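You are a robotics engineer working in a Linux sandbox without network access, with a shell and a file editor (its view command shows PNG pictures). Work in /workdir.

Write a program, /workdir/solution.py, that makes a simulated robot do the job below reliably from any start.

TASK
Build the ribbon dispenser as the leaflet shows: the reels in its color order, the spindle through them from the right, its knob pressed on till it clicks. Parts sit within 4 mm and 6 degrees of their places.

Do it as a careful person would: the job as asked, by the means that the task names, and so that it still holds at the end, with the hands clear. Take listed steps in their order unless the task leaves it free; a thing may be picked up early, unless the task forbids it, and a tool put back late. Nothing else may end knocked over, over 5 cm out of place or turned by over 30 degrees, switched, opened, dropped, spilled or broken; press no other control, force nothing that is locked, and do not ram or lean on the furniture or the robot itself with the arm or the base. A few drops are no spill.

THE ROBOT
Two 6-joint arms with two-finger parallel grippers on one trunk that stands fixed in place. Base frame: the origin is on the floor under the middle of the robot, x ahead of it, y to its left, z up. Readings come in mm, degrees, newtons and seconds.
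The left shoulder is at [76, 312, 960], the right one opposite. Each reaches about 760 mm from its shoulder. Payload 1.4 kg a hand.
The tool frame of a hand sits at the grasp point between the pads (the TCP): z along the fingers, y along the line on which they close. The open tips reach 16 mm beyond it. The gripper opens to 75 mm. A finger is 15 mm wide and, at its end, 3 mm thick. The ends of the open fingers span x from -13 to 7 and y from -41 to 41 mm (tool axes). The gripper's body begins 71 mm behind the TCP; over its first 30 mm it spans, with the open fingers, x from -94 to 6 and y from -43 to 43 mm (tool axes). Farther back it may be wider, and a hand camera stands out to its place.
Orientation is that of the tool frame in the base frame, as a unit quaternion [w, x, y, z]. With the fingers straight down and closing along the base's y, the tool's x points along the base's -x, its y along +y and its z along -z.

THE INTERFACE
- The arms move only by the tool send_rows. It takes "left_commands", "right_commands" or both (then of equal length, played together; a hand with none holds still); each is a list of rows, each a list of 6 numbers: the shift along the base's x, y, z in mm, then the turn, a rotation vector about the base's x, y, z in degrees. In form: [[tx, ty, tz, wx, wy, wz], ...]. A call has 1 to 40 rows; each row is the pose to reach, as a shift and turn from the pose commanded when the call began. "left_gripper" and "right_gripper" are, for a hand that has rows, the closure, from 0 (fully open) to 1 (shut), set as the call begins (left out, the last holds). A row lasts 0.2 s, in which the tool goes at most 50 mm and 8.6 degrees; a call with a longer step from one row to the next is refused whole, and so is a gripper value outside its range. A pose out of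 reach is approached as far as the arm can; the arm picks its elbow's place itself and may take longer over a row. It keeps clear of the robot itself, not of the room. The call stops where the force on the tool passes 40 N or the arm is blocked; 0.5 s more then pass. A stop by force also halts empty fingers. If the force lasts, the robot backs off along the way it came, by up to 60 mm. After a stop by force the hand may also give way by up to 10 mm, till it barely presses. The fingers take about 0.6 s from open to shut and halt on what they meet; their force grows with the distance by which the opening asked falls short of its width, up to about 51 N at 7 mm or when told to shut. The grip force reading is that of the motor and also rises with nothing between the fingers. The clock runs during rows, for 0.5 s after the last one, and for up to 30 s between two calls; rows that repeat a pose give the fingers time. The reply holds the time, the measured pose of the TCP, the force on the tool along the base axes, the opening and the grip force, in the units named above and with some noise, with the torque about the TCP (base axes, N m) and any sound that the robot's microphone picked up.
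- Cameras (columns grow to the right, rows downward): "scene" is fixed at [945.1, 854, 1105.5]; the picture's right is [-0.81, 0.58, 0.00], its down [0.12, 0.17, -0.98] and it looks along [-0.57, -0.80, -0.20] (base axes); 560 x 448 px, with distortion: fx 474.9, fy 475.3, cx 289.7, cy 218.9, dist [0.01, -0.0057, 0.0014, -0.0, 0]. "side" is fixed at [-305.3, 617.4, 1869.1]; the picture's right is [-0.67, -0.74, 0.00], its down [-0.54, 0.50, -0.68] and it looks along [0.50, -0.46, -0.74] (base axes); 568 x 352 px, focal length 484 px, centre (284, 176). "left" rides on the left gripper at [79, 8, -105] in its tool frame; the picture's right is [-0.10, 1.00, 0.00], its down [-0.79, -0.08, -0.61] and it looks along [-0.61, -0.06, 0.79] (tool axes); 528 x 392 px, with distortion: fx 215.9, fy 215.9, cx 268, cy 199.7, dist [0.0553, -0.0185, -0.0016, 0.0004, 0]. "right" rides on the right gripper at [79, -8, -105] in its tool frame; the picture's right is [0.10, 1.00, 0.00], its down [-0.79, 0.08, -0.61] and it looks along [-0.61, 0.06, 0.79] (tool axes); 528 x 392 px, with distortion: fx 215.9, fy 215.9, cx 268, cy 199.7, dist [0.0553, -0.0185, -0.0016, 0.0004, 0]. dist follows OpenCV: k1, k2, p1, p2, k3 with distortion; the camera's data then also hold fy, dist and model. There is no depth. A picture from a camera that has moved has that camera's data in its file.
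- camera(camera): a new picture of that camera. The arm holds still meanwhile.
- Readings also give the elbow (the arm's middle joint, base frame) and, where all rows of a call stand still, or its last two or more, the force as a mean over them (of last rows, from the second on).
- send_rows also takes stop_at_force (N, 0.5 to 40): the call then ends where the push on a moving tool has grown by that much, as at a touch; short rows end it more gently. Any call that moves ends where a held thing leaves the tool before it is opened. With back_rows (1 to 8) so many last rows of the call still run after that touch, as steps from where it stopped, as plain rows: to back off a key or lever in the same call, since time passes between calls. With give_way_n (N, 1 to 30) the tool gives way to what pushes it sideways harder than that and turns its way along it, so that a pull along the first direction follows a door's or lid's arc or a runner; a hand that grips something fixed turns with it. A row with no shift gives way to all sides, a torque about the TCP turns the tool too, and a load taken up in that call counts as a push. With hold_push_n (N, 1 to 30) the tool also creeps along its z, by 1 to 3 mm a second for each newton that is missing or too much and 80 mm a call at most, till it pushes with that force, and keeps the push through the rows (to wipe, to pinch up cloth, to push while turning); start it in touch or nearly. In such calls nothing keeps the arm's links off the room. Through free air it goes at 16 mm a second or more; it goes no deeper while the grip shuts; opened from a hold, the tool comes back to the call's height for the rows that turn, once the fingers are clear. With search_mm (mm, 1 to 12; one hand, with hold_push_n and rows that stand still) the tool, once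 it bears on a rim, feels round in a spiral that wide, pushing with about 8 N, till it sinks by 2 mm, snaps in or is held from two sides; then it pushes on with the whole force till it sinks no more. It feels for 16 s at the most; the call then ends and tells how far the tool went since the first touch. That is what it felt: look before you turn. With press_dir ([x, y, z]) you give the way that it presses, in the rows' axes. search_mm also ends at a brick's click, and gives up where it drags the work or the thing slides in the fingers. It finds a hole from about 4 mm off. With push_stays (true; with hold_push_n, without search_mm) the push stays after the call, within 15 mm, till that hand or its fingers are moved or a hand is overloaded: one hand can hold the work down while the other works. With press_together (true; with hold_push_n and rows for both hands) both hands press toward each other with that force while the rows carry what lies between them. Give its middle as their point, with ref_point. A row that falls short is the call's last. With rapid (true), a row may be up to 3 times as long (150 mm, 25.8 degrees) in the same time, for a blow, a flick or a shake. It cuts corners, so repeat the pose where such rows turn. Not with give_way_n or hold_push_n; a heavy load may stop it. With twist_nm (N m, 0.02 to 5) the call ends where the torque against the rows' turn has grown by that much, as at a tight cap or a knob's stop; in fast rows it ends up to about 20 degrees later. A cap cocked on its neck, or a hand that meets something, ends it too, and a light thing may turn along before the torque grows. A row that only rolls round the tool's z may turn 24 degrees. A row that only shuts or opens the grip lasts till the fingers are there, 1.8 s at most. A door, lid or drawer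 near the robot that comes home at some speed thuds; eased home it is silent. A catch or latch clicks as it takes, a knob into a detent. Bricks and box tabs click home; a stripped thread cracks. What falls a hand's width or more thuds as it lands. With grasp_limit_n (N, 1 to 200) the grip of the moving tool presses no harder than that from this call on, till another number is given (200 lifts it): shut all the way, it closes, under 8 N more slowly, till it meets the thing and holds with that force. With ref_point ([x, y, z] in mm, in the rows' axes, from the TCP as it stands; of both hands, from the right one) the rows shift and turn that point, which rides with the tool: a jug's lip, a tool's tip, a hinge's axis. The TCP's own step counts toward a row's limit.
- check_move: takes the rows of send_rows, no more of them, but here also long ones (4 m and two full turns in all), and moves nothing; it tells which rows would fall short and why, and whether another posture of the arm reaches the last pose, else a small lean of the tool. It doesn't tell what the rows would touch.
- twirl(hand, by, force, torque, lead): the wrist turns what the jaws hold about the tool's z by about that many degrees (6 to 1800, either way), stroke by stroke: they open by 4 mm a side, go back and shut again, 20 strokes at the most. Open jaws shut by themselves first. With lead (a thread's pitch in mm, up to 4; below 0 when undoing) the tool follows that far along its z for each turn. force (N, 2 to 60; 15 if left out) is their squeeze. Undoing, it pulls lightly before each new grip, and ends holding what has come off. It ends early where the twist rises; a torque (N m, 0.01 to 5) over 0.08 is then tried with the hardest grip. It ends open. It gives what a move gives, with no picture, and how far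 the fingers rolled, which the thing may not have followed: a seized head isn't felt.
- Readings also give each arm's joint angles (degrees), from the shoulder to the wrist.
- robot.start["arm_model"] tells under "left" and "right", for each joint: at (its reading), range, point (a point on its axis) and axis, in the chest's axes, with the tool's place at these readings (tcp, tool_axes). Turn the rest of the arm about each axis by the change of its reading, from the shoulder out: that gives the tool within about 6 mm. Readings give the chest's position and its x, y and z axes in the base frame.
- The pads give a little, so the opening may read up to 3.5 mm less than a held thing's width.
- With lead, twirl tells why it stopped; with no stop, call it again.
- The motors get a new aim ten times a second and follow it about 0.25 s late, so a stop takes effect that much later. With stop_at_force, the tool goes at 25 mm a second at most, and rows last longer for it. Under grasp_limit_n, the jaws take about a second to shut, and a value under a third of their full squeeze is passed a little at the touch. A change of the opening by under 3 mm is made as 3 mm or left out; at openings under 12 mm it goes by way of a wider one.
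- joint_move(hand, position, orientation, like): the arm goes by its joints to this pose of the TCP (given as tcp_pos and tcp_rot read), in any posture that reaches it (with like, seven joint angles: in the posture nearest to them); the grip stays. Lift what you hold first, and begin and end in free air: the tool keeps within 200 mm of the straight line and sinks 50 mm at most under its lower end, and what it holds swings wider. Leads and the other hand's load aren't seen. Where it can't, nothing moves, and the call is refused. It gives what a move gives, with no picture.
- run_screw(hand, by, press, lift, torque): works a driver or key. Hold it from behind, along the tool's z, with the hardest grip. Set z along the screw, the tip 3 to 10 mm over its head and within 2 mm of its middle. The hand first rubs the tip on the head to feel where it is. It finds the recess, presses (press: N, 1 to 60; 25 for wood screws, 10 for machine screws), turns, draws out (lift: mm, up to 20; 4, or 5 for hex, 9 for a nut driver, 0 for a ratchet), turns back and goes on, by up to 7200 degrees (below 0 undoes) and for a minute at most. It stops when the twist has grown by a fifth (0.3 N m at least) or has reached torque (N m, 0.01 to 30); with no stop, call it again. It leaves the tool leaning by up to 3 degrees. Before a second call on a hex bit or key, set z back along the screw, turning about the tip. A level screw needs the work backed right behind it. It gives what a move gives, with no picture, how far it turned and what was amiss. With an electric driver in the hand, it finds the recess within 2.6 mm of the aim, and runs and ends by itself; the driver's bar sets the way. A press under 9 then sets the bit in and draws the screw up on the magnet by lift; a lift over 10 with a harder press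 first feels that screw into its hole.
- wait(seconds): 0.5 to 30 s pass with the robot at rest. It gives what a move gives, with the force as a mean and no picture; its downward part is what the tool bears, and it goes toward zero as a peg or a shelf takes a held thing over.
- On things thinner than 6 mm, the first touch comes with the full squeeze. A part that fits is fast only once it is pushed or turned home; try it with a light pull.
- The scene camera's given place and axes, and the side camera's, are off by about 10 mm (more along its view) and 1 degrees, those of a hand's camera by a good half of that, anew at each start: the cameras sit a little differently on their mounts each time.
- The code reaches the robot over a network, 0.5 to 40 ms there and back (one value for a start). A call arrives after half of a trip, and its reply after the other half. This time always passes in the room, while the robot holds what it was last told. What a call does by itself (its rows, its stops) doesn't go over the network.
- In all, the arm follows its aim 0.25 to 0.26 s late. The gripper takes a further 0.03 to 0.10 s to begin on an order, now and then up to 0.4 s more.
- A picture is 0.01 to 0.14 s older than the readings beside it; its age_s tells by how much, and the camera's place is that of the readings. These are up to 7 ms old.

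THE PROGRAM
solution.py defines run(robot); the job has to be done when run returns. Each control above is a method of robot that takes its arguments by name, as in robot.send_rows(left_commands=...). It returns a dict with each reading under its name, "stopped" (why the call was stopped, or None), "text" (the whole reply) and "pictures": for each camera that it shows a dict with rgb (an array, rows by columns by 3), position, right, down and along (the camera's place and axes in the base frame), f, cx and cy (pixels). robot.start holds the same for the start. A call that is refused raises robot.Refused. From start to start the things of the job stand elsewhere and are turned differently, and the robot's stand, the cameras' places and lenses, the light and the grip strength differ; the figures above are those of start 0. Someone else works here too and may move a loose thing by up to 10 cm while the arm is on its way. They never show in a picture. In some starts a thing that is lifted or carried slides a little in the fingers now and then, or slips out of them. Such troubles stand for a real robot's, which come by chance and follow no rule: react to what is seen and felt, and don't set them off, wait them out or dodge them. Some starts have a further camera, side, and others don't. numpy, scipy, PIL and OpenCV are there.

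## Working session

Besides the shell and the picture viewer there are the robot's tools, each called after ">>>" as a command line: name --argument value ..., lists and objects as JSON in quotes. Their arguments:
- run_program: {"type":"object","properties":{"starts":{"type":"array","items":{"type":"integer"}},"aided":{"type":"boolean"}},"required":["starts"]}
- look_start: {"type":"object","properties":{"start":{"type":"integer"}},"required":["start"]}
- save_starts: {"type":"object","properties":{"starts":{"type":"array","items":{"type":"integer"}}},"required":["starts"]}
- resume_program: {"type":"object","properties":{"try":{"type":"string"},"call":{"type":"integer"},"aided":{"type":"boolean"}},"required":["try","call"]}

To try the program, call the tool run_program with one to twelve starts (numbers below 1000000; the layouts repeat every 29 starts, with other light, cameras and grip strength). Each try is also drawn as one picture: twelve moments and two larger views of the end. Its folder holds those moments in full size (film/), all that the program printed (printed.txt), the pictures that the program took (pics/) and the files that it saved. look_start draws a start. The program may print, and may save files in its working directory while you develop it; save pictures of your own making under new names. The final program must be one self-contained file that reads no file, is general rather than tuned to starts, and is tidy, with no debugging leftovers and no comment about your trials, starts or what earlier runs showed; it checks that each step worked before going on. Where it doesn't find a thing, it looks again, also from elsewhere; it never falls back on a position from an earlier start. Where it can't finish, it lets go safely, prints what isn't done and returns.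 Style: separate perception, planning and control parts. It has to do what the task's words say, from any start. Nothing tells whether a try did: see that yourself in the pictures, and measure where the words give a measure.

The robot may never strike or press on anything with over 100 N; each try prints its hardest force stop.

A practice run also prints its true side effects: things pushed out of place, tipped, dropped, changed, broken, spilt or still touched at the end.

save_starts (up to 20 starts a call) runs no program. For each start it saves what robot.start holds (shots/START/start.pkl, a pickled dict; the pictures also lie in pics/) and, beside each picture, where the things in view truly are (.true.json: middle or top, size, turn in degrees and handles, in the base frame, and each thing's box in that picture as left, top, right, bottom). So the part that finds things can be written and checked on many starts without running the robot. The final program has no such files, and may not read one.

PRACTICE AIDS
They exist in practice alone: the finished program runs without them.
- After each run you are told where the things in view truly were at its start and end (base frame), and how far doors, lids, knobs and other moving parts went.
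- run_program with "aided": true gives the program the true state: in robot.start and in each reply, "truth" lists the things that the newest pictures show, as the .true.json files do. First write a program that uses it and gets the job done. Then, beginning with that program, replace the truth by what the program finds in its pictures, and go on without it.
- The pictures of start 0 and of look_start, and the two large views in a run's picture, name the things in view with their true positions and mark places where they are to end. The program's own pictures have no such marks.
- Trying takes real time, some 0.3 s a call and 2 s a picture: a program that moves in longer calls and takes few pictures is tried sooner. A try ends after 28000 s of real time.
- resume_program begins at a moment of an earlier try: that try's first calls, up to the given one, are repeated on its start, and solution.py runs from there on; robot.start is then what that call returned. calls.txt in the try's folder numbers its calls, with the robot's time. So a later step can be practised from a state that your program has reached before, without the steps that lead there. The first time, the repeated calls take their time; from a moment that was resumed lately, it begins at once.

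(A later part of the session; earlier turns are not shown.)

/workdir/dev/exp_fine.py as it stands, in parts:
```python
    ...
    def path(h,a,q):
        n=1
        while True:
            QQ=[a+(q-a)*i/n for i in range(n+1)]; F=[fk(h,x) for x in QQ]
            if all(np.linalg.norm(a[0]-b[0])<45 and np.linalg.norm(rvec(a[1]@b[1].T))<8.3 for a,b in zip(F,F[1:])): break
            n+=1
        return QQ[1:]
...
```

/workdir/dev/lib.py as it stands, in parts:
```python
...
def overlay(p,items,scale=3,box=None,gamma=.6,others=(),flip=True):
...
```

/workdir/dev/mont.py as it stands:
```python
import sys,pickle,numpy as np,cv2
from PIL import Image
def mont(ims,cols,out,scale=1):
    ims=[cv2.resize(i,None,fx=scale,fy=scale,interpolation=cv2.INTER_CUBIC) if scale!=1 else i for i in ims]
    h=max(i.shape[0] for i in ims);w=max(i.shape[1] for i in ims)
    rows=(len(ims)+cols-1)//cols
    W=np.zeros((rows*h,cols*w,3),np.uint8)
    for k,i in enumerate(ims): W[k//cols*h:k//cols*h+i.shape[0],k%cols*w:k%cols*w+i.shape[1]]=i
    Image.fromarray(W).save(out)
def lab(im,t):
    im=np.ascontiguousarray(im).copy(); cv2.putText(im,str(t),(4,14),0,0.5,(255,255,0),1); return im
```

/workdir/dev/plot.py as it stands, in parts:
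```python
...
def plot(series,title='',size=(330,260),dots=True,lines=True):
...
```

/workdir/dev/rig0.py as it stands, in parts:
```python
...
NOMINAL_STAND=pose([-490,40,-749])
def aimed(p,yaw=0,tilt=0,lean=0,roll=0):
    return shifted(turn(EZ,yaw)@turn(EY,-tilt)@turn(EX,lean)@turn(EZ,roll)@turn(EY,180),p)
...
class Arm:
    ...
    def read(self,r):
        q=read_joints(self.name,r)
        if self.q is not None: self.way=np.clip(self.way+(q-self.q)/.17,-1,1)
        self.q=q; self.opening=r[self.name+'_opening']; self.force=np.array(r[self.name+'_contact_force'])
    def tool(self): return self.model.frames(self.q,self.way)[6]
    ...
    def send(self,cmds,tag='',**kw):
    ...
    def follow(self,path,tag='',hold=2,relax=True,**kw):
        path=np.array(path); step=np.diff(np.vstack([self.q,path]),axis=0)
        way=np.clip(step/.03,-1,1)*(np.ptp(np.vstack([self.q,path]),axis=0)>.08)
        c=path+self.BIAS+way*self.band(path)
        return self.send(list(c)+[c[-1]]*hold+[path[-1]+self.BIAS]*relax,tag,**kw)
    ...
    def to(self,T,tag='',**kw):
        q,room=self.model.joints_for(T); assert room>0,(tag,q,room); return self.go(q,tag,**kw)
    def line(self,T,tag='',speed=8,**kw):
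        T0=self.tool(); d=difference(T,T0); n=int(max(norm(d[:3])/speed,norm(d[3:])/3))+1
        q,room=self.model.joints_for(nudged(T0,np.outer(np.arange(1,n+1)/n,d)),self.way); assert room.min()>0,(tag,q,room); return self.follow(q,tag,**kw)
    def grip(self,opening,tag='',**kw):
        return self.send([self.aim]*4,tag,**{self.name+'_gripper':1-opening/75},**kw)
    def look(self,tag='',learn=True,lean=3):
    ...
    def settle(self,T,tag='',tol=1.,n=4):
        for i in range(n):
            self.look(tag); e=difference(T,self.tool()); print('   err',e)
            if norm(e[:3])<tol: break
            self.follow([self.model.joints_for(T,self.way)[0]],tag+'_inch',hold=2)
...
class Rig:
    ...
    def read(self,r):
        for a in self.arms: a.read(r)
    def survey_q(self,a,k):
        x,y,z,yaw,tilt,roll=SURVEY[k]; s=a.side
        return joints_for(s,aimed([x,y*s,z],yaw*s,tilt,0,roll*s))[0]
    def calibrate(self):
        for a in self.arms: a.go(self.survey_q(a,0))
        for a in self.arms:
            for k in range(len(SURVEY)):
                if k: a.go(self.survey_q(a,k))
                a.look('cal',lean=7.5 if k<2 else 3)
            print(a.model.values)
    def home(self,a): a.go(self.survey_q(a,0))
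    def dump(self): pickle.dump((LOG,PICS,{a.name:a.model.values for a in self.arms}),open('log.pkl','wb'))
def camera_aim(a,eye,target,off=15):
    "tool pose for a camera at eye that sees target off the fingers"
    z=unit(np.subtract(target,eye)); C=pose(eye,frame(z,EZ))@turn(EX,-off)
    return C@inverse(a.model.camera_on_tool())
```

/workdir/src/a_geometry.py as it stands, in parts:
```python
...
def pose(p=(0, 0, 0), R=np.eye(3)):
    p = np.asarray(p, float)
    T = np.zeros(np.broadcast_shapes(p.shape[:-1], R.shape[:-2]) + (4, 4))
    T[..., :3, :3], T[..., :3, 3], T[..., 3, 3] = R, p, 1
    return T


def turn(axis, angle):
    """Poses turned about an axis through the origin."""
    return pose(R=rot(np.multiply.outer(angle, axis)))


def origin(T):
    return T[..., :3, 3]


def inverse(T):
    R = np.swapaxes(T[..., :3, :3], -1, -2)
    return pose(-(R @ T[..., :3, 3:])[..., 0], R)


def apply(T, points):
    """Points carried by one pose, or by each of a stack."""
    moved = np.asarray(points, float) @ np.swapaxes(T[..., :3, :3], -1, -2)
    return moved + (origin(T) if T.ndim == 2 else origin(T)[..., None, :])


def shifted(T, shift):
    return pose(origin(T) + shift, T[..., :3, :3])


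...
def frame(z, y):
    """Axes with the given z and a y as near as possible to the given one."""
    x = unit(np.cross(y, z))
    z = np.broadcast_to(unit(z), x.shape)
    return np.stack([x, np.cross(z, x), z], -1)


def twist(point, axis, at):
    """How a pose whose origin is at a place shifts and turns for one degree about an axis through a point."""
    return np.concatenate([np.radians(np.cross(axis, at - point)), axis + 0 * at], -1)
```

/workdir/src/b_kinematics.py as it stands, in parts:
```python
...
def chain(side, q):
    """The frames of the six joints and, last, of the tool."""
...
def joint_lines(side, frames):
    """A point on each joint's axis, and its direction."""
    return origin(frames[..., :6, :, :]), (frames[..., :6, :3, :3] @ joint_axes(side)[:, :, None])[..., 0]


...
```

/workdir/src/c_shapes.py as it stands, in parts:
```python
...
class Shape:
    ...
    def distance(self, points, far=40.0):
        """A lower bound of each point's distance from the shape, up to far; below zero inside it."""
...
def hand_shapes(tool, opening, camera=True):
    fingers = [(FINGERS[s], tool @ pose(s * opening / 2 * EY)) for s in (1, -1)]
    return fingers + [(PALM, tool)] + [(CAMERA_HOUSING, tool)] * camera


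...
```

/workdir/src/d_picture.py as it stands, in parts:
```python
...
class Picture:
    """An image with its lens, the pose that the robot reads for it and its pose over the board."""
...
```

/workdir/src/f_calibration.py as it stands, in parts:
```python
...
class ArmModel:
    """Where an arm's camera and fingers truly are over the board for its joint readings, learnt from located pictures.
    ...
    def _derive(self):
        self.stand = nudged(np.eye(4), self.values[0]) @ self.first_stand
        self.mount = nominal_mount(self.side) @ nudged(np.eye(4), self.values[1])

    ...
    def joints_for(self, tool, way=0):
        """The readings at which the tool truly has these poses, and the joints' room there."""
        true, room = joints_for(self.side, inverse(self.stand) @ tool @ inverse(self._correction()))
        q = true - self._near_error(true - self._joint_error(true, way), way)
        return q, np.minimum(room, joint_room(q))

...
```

View /workdir/view/a.png

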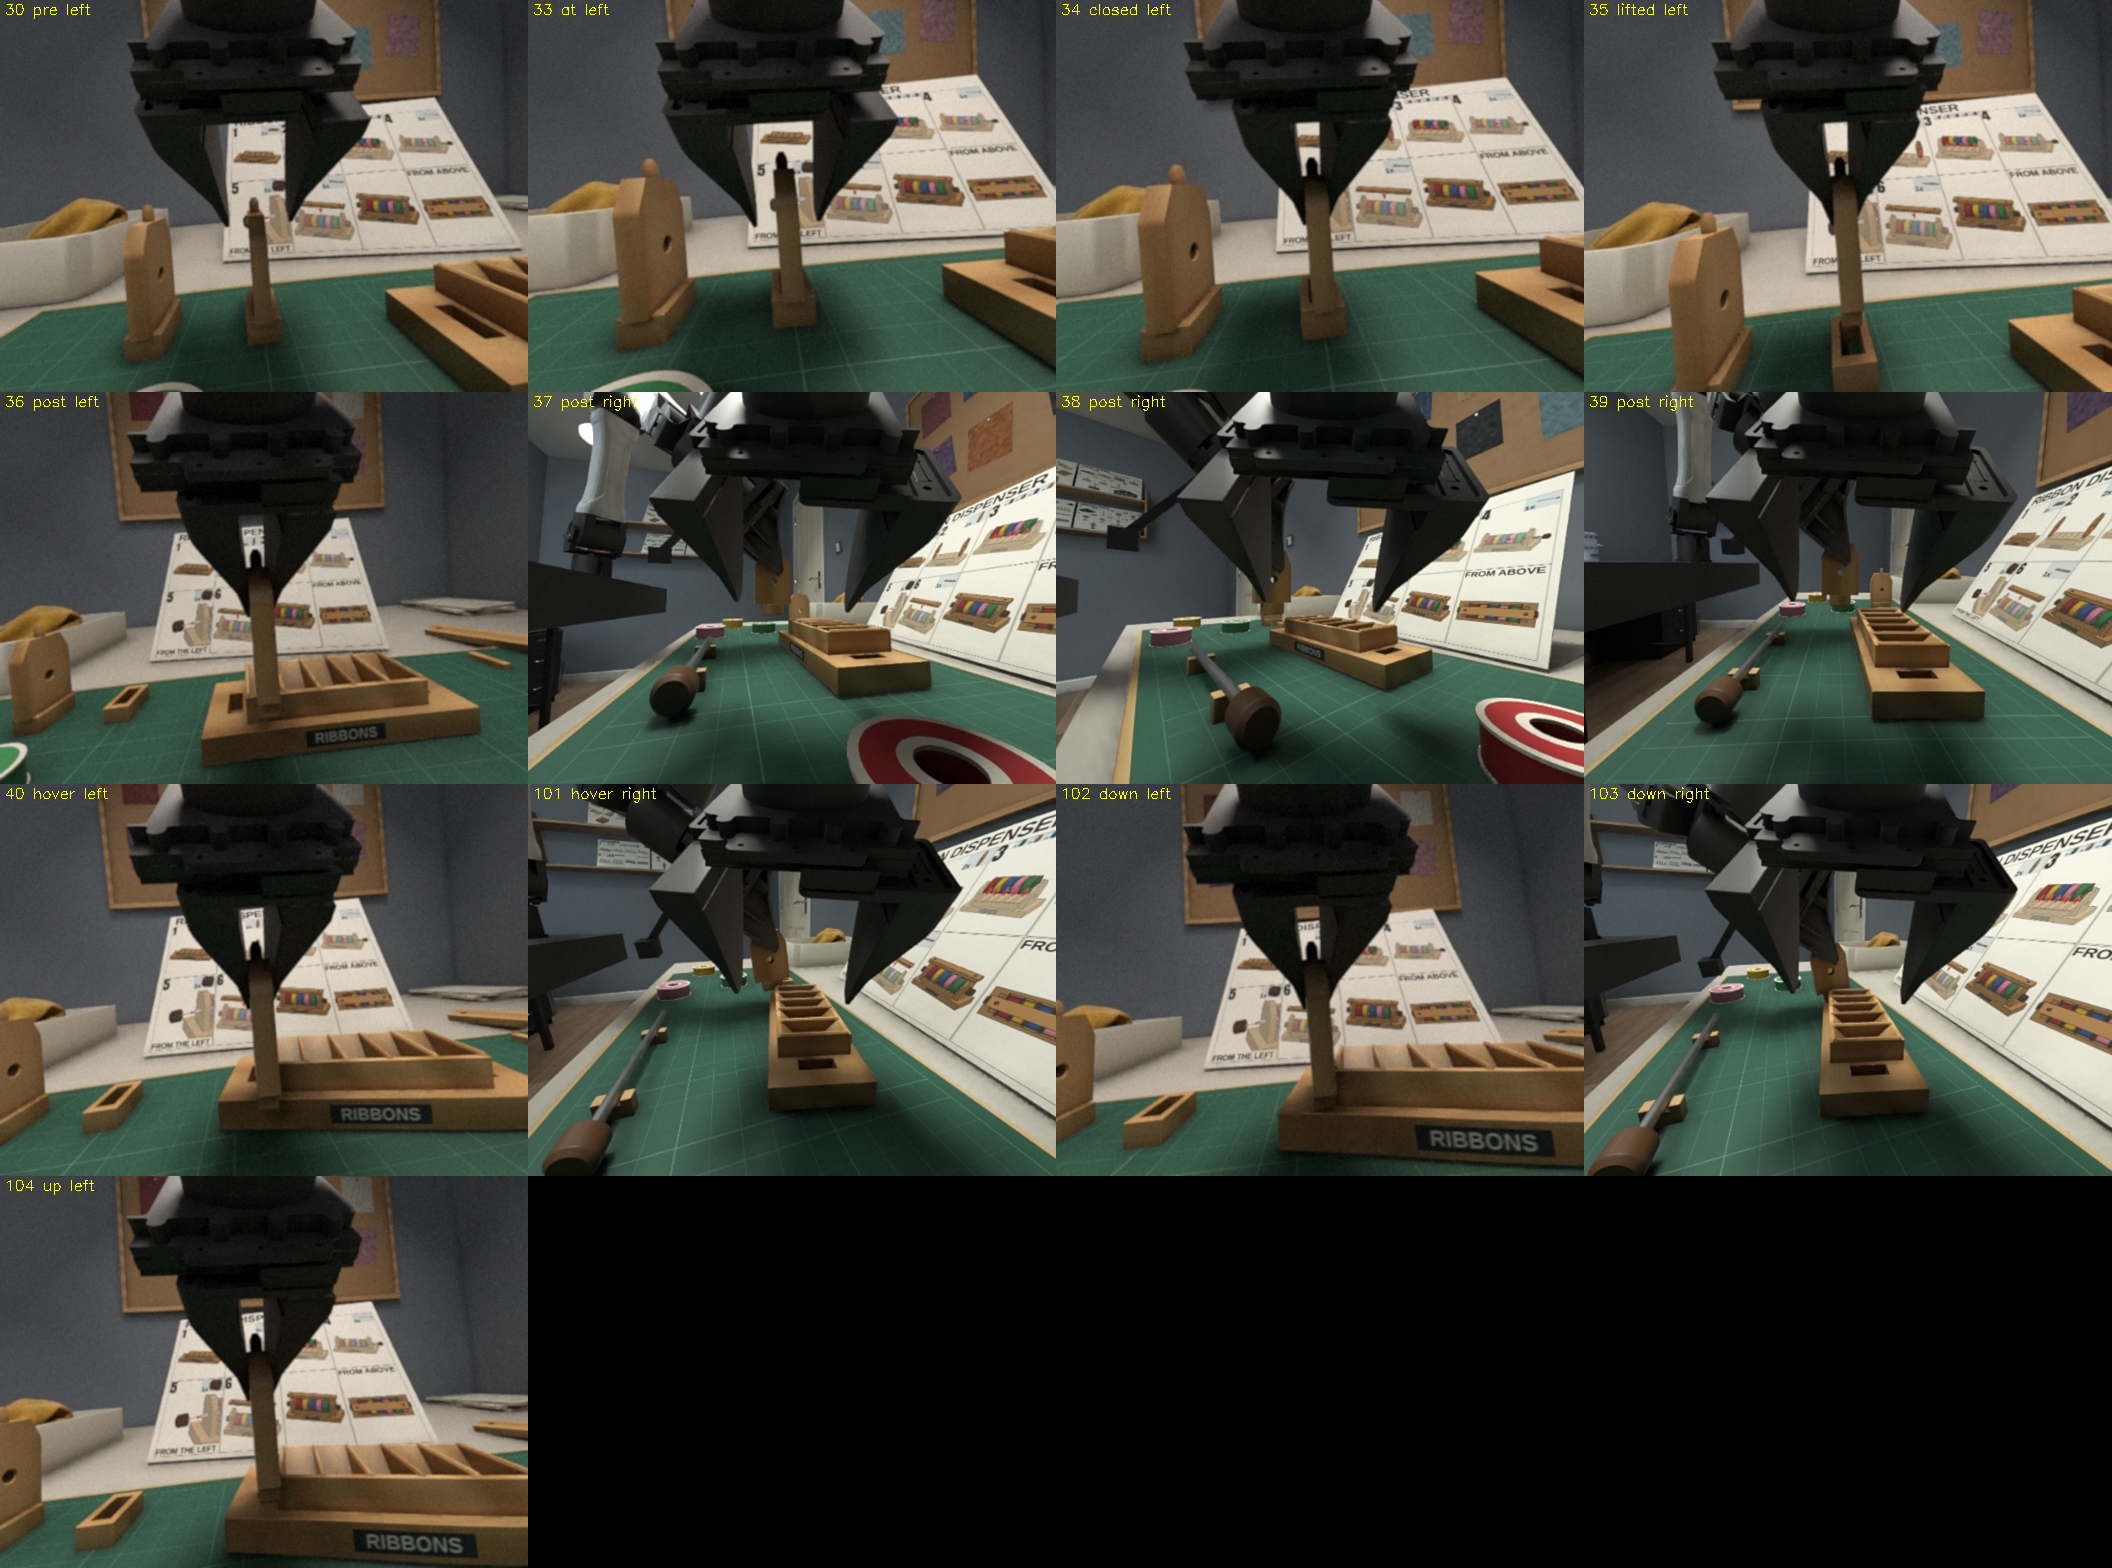

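```bash
cd /workdir; ls runs/009_start5/film; cat > dev/e2.py <<'E'
from lib import *
LOG,PICS,V=pickle.load(open('runs/009_start5/log.pkl','rb'))
def crop(i,x,y,r=40,s=6):
    im=PICS[i]['data']['rgb'][::-1,::-1][y-r:y+r,x-r:x+r]; return cv2.resize((255*(im/255.)**.6).astype(np.uint8),None,fx=s,fy=s,interpolation=cv2.INTER_CUBIC)
mont([crop(37,245,195),crop(38,215,205),crop(39,255,190),crop(36,262,305),crop(35,270,335),crop(103,255,195),crop(104,268,315),crop(33,145,215)],4,'view/a.png')
E
python dev/e2.py
```

```text
00_0s.png
01_17s.png
02_35s.png
03_58s.png
04_75s.png
05_92s.png
06_114s.png
07_135s.png
08_161s.png
09_201s.png
10_237s.png
11_272s.png
```

View /workdir/view/a.png

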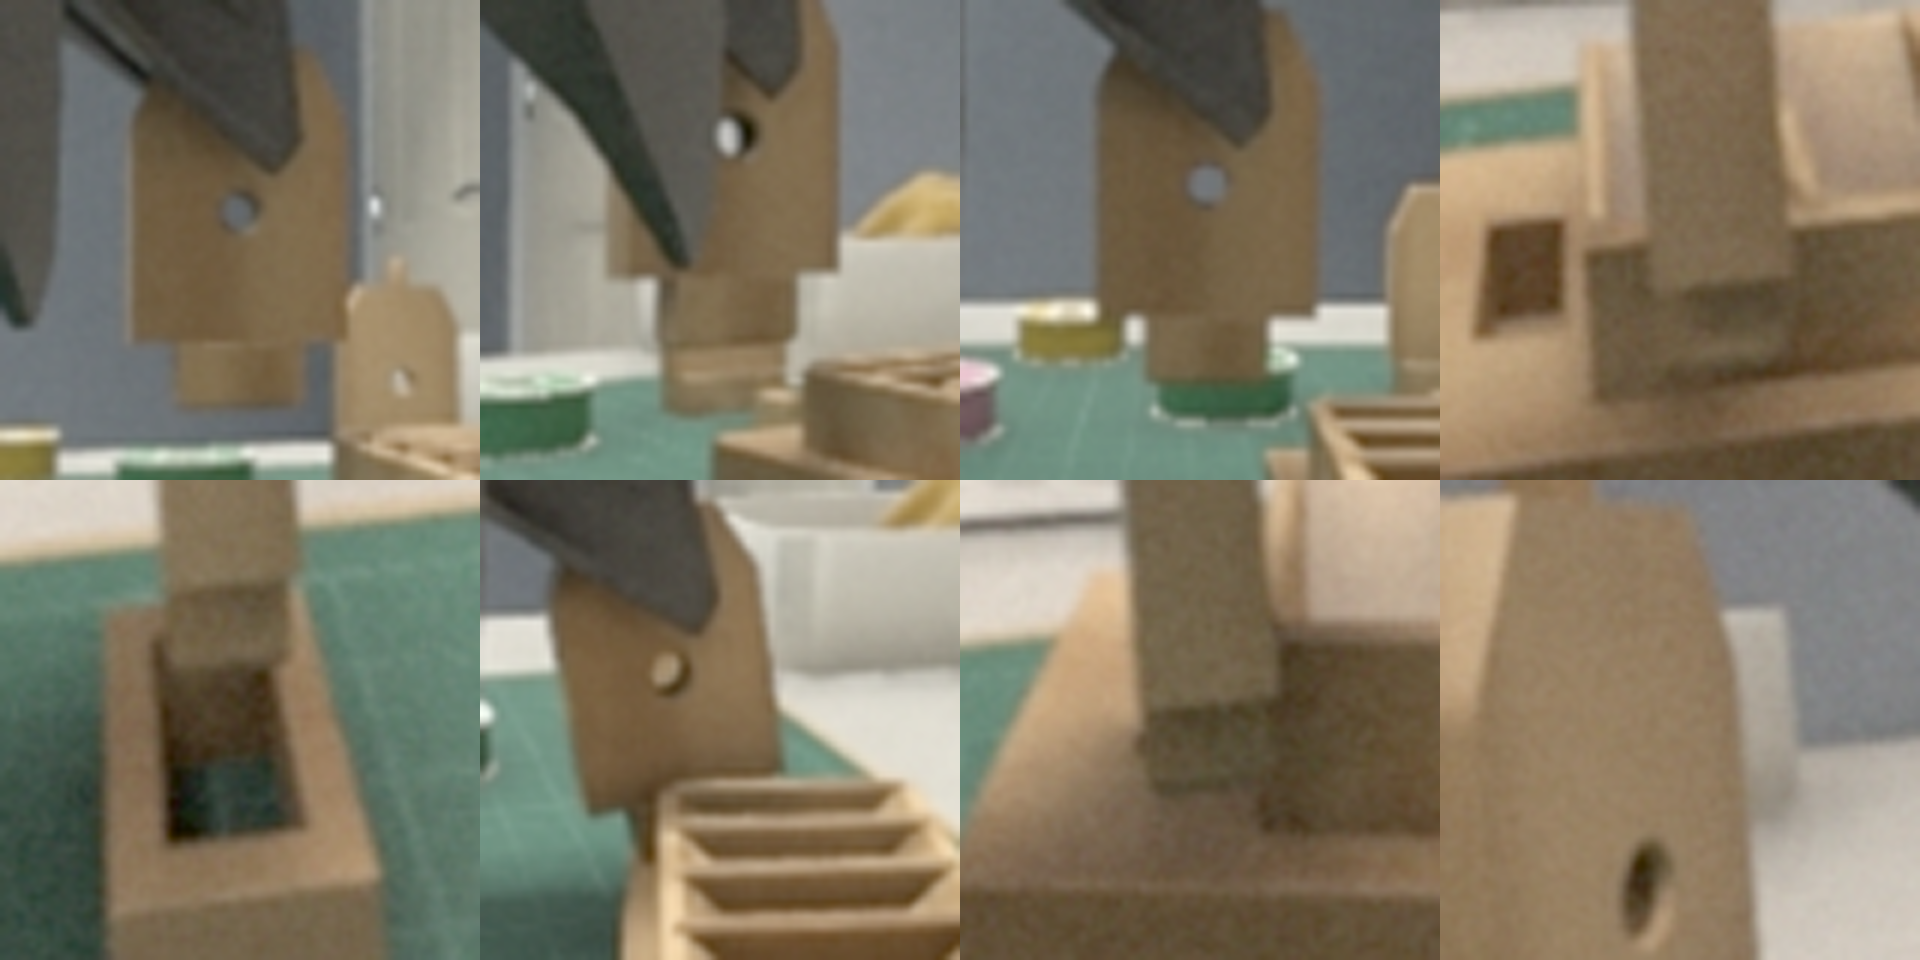

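View /workdir/runs/009_start5/film.png

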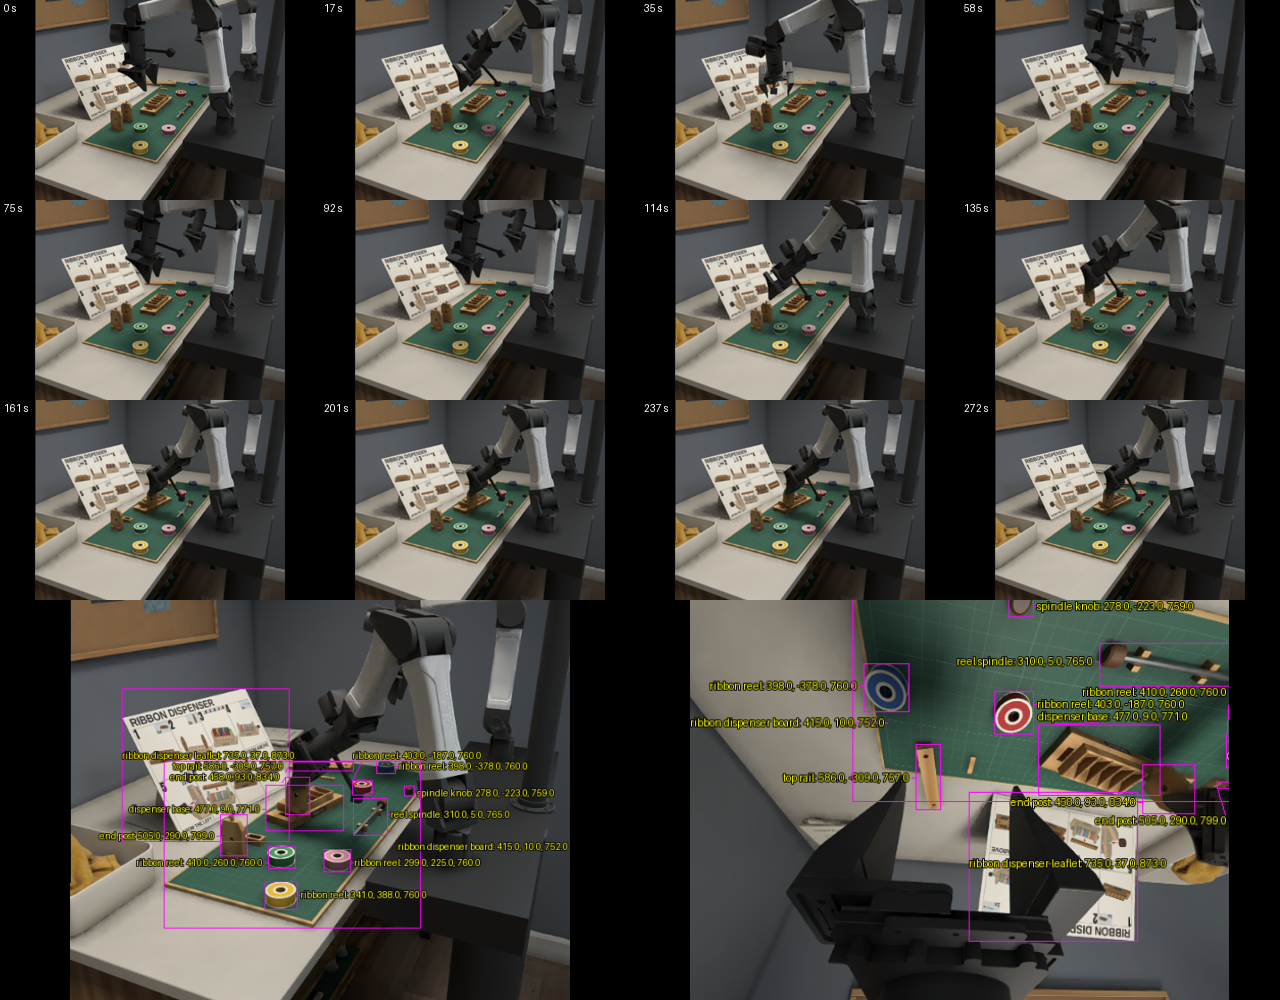

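```bash
cd /workdir; cat > dev/e3.py <<'E'
from rig0 import *
LOG,PICS,V=pickle.load(open('runs/009_start5/log.pkl','rb'))
L=[l for l in LOG if l[0]=='inch']; ims=[]
for j in range(6): ims.append(plot([([l[6][j] for l in L],[l[4][j]-l[3][j] for l in L])],f'moved vs asked q{j+1}',lines=False,size=(300,260)))
M=ArmModel(1,NOMINAL_STAND); M.values=V['left']; M._derive()
P=[p for p in PICS if p['tag'] in('inch','settle') and p['located']]
true=np.array([joints_for(1,inverse(M.stand)@p['pose']@inverse(M.mount))[0] for p in P]); q=np.array([p['q'] for p in P]); way=np.array([p['way'] for p in P])
for j in range(6): ims.append(plot([(q[:,j],(true-q)[:,j])],f'true-read vs q{j+1}',size=(300,260)))
for j in range(6): ims.append(plot([(way[:,j],(true-q)[:,j])],f'true-read vs way{j+1}',lines=False,size=(300,260)))
L=[l for l in LOG if l[1]=='left' and len(l[2])>6]
for j in range(6): ims.append(plot([([np.clip((l[2][-1]-Arm.BIAS-l[3])[j],-8,8) for l in L],[(l[4]-l[2][-1]+Arm.BIAS)[j] for l in L])],f'long moves err q{j+1}',lines=False,size=(300,260)))
mont(ims,6,'view/a.png')
ims=[]
for p in PICS:
    if p['tag']=='finger':
        M=ArmModel(SIDES[p['name']],NOMINAL_STAND); M.values=V[p['name']]; M._derive()
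        pic=Picture(p['data']); pic.pose=M.mount
        ims.append(lab(overlay(pic,hand_shapes(np.eye(4),p['opening'],False)[:2],3,(170,340,160,290)),p['opening']))
mont(ims,4,'view/b.png')
E
python dev/e3.py
```

```text
(no output)
```

View /workdir/view/a.png

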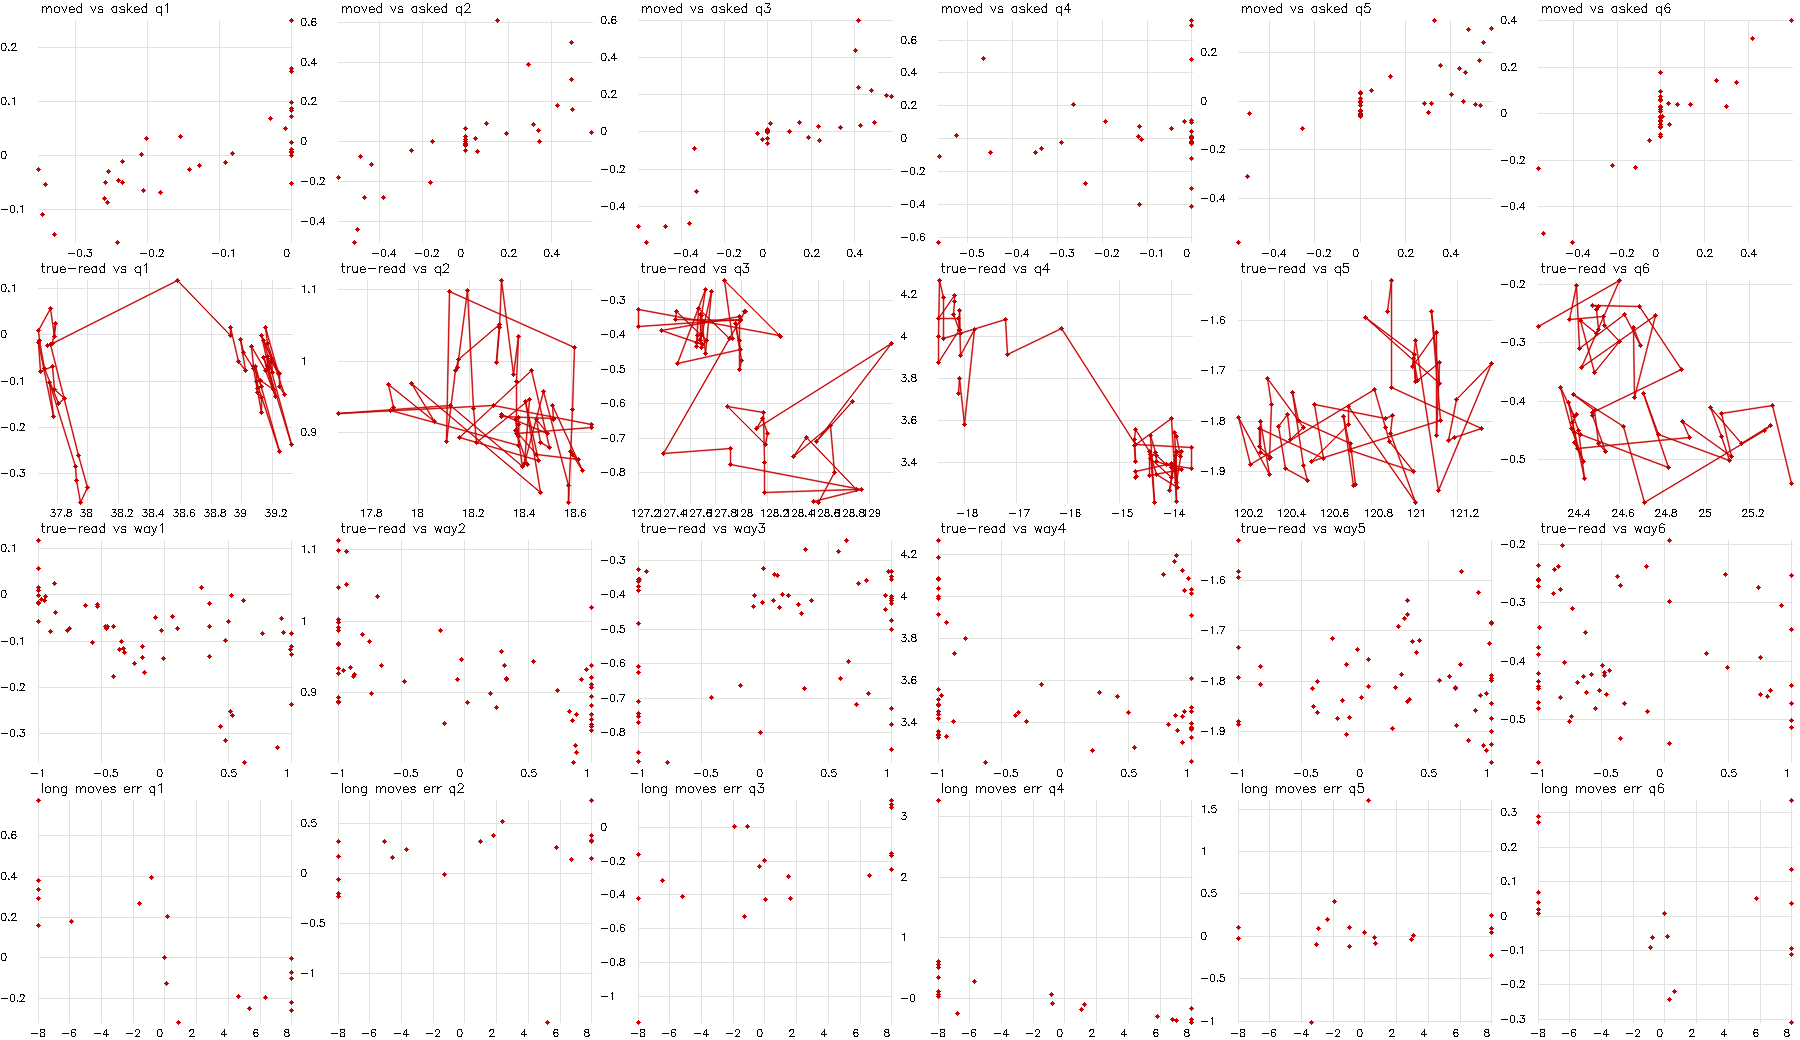

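View /workdir/view/b.png

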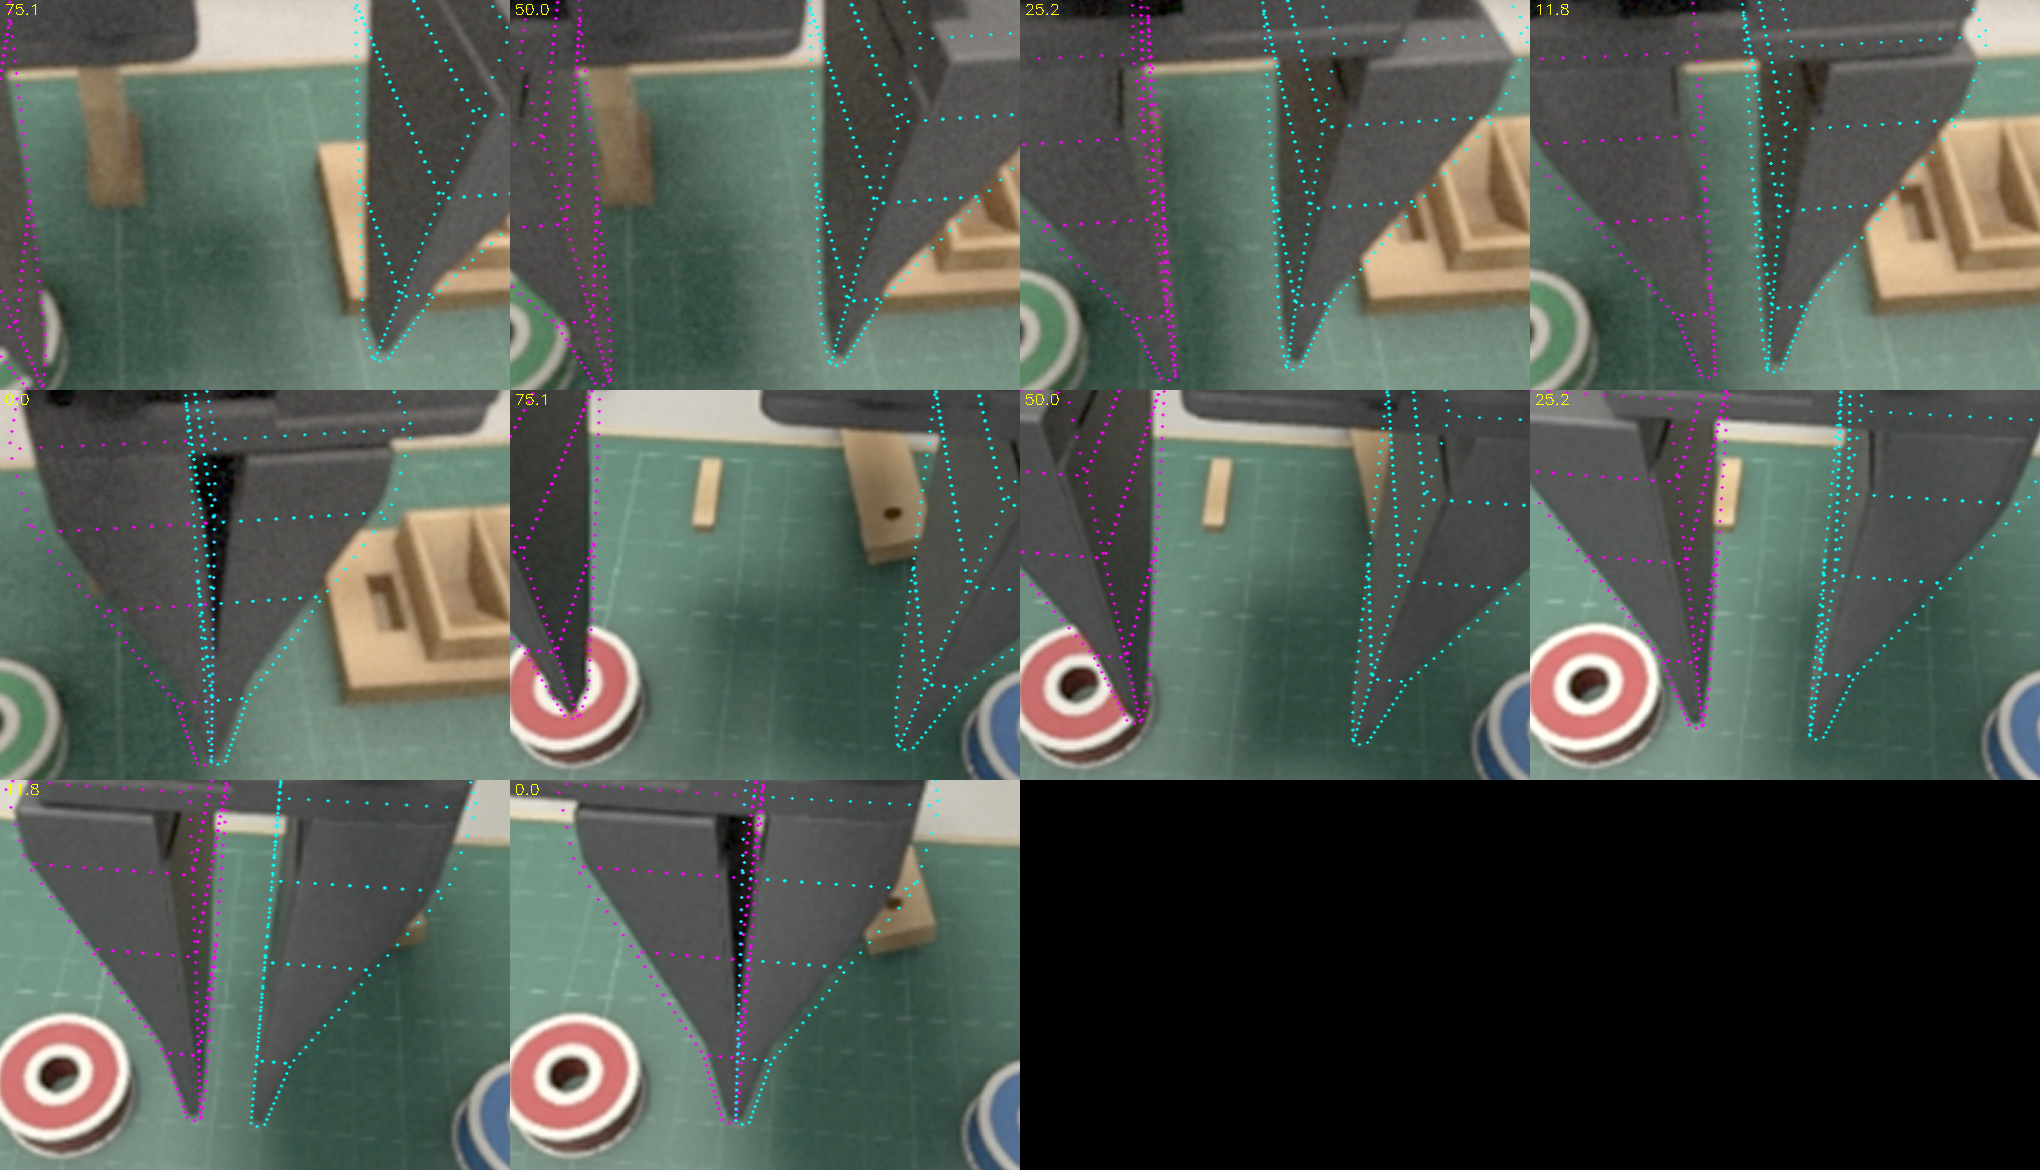

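```bash
cd /workdir; cat > solution.py <<'E'
import sys
sys.path.insert(0,'/workdir/dev')
from rig0 import *
def run(robot):
    rig=Rig(robot)
    try: go(rig,robot)
    finally: rig.dump()
HO=[-60,0,150]
GR=aimed(HO,45,30)
def handover():
    # reel pose when held by the right hand with tilt 30
    reel=GR@inverse(aimed([0,0,3],0,30))
    return reel
def go(rig,robot):
    L,R=rig.arms; rig.calibrate(); rng=np.random.default_rng(0)
    H=aimed([60,140,150],0,55); L.to(H); L.look('free')
    for k in range(50):
        dq=rng.choice([-1,1],6)*rng.uniform(.1,.9,6)*(rng.random(6)<.7); back=L.model.joints_for(H)[0]-L.q
        dq=np.where(abs(back)>1,np.sign(back)*abs(dq),dq)
        L.follow([L.q+dq],'inch',hold=2); LOG[-1]+=(dq,); L.look('inch')
    L.grip(0)
    for tilt,yaw in((10,0),(38,0)):
        P=aimed([-40,140,35],yaw,tilt); L.to(shifted(P,[0,0,60])); L.line(P); L.look('press'); L.line(shifted(P,[0,0,-20]),speed=3)
        q0=L.q.copy(); F=chain(1,q0); J=twist(*joint_lines(1,F),origin(F[6])).T
        for d in(5,10,20,30,40,50,30,10,0):
            r=L.send([L.model.joints_for(shifted(P,[0,0,-20-d]))[0]]*3,'press'); print(d,L.aim-L.q,r['left_contact_force'],r['left_torque'],origin(L.tool()))
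        for j in range(6):
            base=L.model.joints_for(shifted(P,[0,0,-50]))[0]
            for s in(1,-1):
                r=L.send([base+s*np.eye(6)[j]*(2 if j<3 else 4)]*3,'press'); print(j,s,L.aim-L.q,r['left_contact_force'],r['left_torque'],origin(L.tool()))
        L.send([q0]); L.line(shifted(P,[0,0,40]))
    L.line(P)
    r=robot.send_rows(left_commands=[[0,0,-4.*i,0,0,0] for i in range(1,20)],stop_at_force=10); rig.read(r); print(r['text']); a=L.q.copy()
    print(robot.check_move(left_commands=[[0,0,900,0,0,0]])['text'])
    r=robot.send_rows(left_commands=[[0,0,10.*min(i,5),0,0,0] for i in range(1,9)]); rig.read(r); print(r['left_tcp_pos'],r['left_tcp_rot'],L.q-a)
    T=chain(1,L.q+[0,-3,-3,0,0,0])[6]
    r=robot.joint_move(hand='left',position=origin(T).tolist(),orientation=np.roll(Rotation.from_matrix(T[:3,:3]).as_quat(),1).tolist()); L.aim=L.q+[0,-3,-3,0,0,0]; rig.read(r); print(r['text'],L.aim-L.q)
    L.grip(75); rig.home(L); print('home err',L.q-rig.survey_q(L,0))
    # knob
    G=aimed([-137,-233,17],0,15); R.to(shifted(G,[0,0,60])); R.look('knob'); R.line(G); R.settle(G,'knob',1.5,2); R.grip(0); R.look('knob',False); print(R.opening)
    R.line(shifted(G,[0,0,80])); R.to(aimed([-60,-40,190],60,80)); R.look('knob')
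    for eye in([-20,160,120],[-100,130,100]):
        L.to(camera_aim(L,eye,[-60,-40,190],25)); L.look('knob')
    rig.home(L); R.to(shifted(G,[0,0,60])); R.line(shifted(G,[0,0,1])); R.grip(75); R.line(shifted(G,[0,0,80]))
    # reel
    c=np.array([-12,-197,11.]); G=aimed(c+[0,0,8],20,30); R.to(shifted(G,[0,0,60])); R.look('reel'); R.line(G); R.settle(G,'reel',1.5,2); R.grip(0,grasp_limit_n=20); R.grip(0); R.look('reel',False); print(R.opening)
    held=inverse(R.tool())@shifted(turn(EZ,20),c)
    R.line(shifted(G,[0,0,100])); R.to(aimed([-60,0,170],60,65,0,0)); R.look('ho'); reel=R.tool()@held
    best=[]
    for az in range(-80,81,10):
      for s in(1,-1):
        z=-(reel@turn(EZ,az))[:3,0]; G=pose(origin(reel)-z*27,frame(z,s*reel[:3,2])); q,room=L.model.joints_for(G)
        pts=np.vstack([apply(P,sh.cloud) for sh,P in hand_shapes(G,45)]); gap=min(sh.distance(apply(inverse(P),pts)).min() for sh,P in hand_shapes(R.tool(),56))
        best.append((min(room,15)+2*min(gap,8),az,s,room,gap,G))
    best.sort(key=lambda b:-b[0]); print([b[:5] for b in best[:4]]); G=best[0][-1]
    L.grip(45); L.to(G@pose([0,0,-70])); L.look('ho'); R.look('ho'); L.line(G@pose([0,0,-25])); L.settle(G@pose([0,0,-25]),'ho',1.5,2); r=L.line(G,speed=4); print(r['text']); L.settle(G,'ho',1.5,2); R.look('ho')
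    L.grip(0); L.look('ho',False); R.grip(75); R.line(R.tool()@pose([0,0,-70])); L.look('ho'); R.look('ho'); print(L.opening)
E
python -c "import solution"
```

```text
(no output)
```

>>> run_program --starts '[5]' --aided true

```text
start 5: the program crashed; ended at 266 s after 212 calls; force stops 1, the hardest at 40 N; side effects: none; picture: runs/010_start5/film.png
truly, at the start (base frame, mm): dispenser base middle [455.0, 10.0, 771.0], turned -90.0 degrees; end post middle [505.0, 210.0, 799.0], turned -90.0 degrees; end post middle [505.0, 290.0, 799.0], turned -90.0 degrees; ribbon reel middle [403.0, -187.0, 760.0], turned 33.0 degrees; ribbon reel middle [341.0, 388.0, 760.0], turned -65.0 degrees; ribbon reel middle [398.0, -378.0, 760.0], turned 34.0 degrees; ribbon reel middle [299.0, 225.0, 760.0], turned 7.0 degrees; ribbon reel middle [410.0, 260.0, 760.0], turned -122.0 degrees; reel spindle middle [309.0, 5.0, 765.0], turned -180.0 degrees; top rail middle [586.0, -310.0, 758.0], turned -172.0 degrees; spindle knob middle [278.0, -223.0, 759.0], turned -18.0 degrees; ribbon dispenser board middle [415.0, 10.0, 752.0], turned -90.0 degrees
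truly, at the end (base frame, mm): dispenser base middle [455.0, 10.0, 771.0], turned -90.0 degrees; end post middle [505.0, 210.0, 799.0], turned -90.0 degrees; end post middle [505.0, 290.0, 799.0], turned -90.0 degrees; ribbon reel middle [403.0, -187.0, 760.0], turned 33.0 degrees; ribbon reel middle [341.0, 388.0, 760.0], turned -65.0 degrees; ribbon reel middle [398.0, -378.0, 760.0], turned 34.0 degrees; ribbon reel middle [299.0, 225.0, 760.0], turned 7.0 degrees; ribbon reel middle [410.0, 260.0, 760.0], turned -122.0 degrees; reel spindle middle [310.0, 5.0, 765.0], turned -180.0 degrees; top rail middle [586.0, -310.0, 758.0], turned -172.0 degrees; spindle knob middle [278.0, -223.0, 759.0], turned -18.0 degrees; ribbon dispenser board middle [415.0, 10.0, 752.0], turned -90.0 degrees; ribbon dispenser leaflet middle [735.0, 37.0, 873.0], turned -97.0 degrees
 1.0]]
stops so far: 1, the hardest at 40 N
stopped in row 19 (left hand): the force on the tool changed by as much as was asked; the commanded pose now lies on the row's line, as far along as the tool got
left hand would fall short: row 1 (row 1: joint 4 at its end (1 is at the shoulder); short by 456.0 mm and 0.0 degrees; no clear posture reaches the last pose from here)
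[390.4, 134.2, 813.3] [0.388, -0.022, 0.921, -0.025] [ -0.12 -10.16  -0.88  12.8   -0.09  -0.14]
t: 239.6
left_tcp_pos: [404.6, 125.6, 833.1]
left_tcp_rot: [0.411, -0.028, 0.911, -0.04]
left_contact_force: [1.5, 0.0, -3.1]
left_torque: [0.05, 0.11, 0.01]
left_opening: 0.0
left_finger_force: 0.2
left_joint angles: [33.2, 12.9, 0.0, 139.6, -17.3, 111.6, 27.7]
left_elbow: [126.1, 256.9, 1217.0]
right_tcp_pos: [341.1, -280.1, 1002.5]
right_tcp_rot: [0.136, 0.001, 0.991, 0.002]
right_contact_force: [0.6, -0.5, 1.0]
right_torque: [0.02, 0.03, 0.0]
right_opening: 75.1
right_finger_force: 0.1
right_joint angles: [4.0, -2.5, 0.0, 101.3, 65.7, 90.9, 3.9]
right_elbow: [68.0, -299.0, 1224.1]
chest position: [0.0, 0.1, 960.2]
chest axes: [[1.0, 0.0, 0.0], [0.0, 1.0, 0.0], [0.0, 0.0, 1.0]]
stops so far: 1, the hardest at 40 N [ 0.06 -1.37 -1.12 -0.03 -0.03  0.09]
home err [ 0.15 -0.41  0.21 -0.65  0.04 -0.07]
knob right True 2390 0.90 [-0.51  0.2  -0.31 -0.02  0.15 -0.07] [0 0]
knob right True 2043 0.84 [ 0.41  0.29  0.27  0.01 -0.07  0.03] [0 0]
   err [  3.9   -0.5  -19.68  -0.14  -0.75   0.21]
knob right True 1983 0.83 [ 0.04  0.03 -0.05 -0.03  0.04  0.07] [0 0]
   err [  4.02  -0.48 -18.99  -0.14  -0.66   0.22]
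knob right True 1910 0.86 [-0.14  0.24 -0.05 -0.03 -0.07 -0.05] [0 0]
0.0
knob right False 79 0.85 [0. 0. 0. 0. 0. 0.] 
Traceback (most recent call last):
  File "solution.py", line 6, in run
    try: go(rig,robot)
         ~~^^^^^^^^^^^
  File "solution.py", line 43, in go
    L.to(camera_aim(L,eye,[-60,-40,190],25)); L.look('knob')
    ~~~~^^^^^^^^^^^^^^^^^^^^^^^^^^^^^^^^^^^^
  File "/workdir/dev/rig0.py", line 40, in to
    q,room=self.model.joints_for(T); assert room>0,(tag,q,room); return self.go(q,tag,**kw)
                                            ^^^^^^
AssertionError: ('', array([  12.32,   46.97,  117.8 , -158.47,    7.85,   87.09]), np.float64(-70.47012781212132))
```

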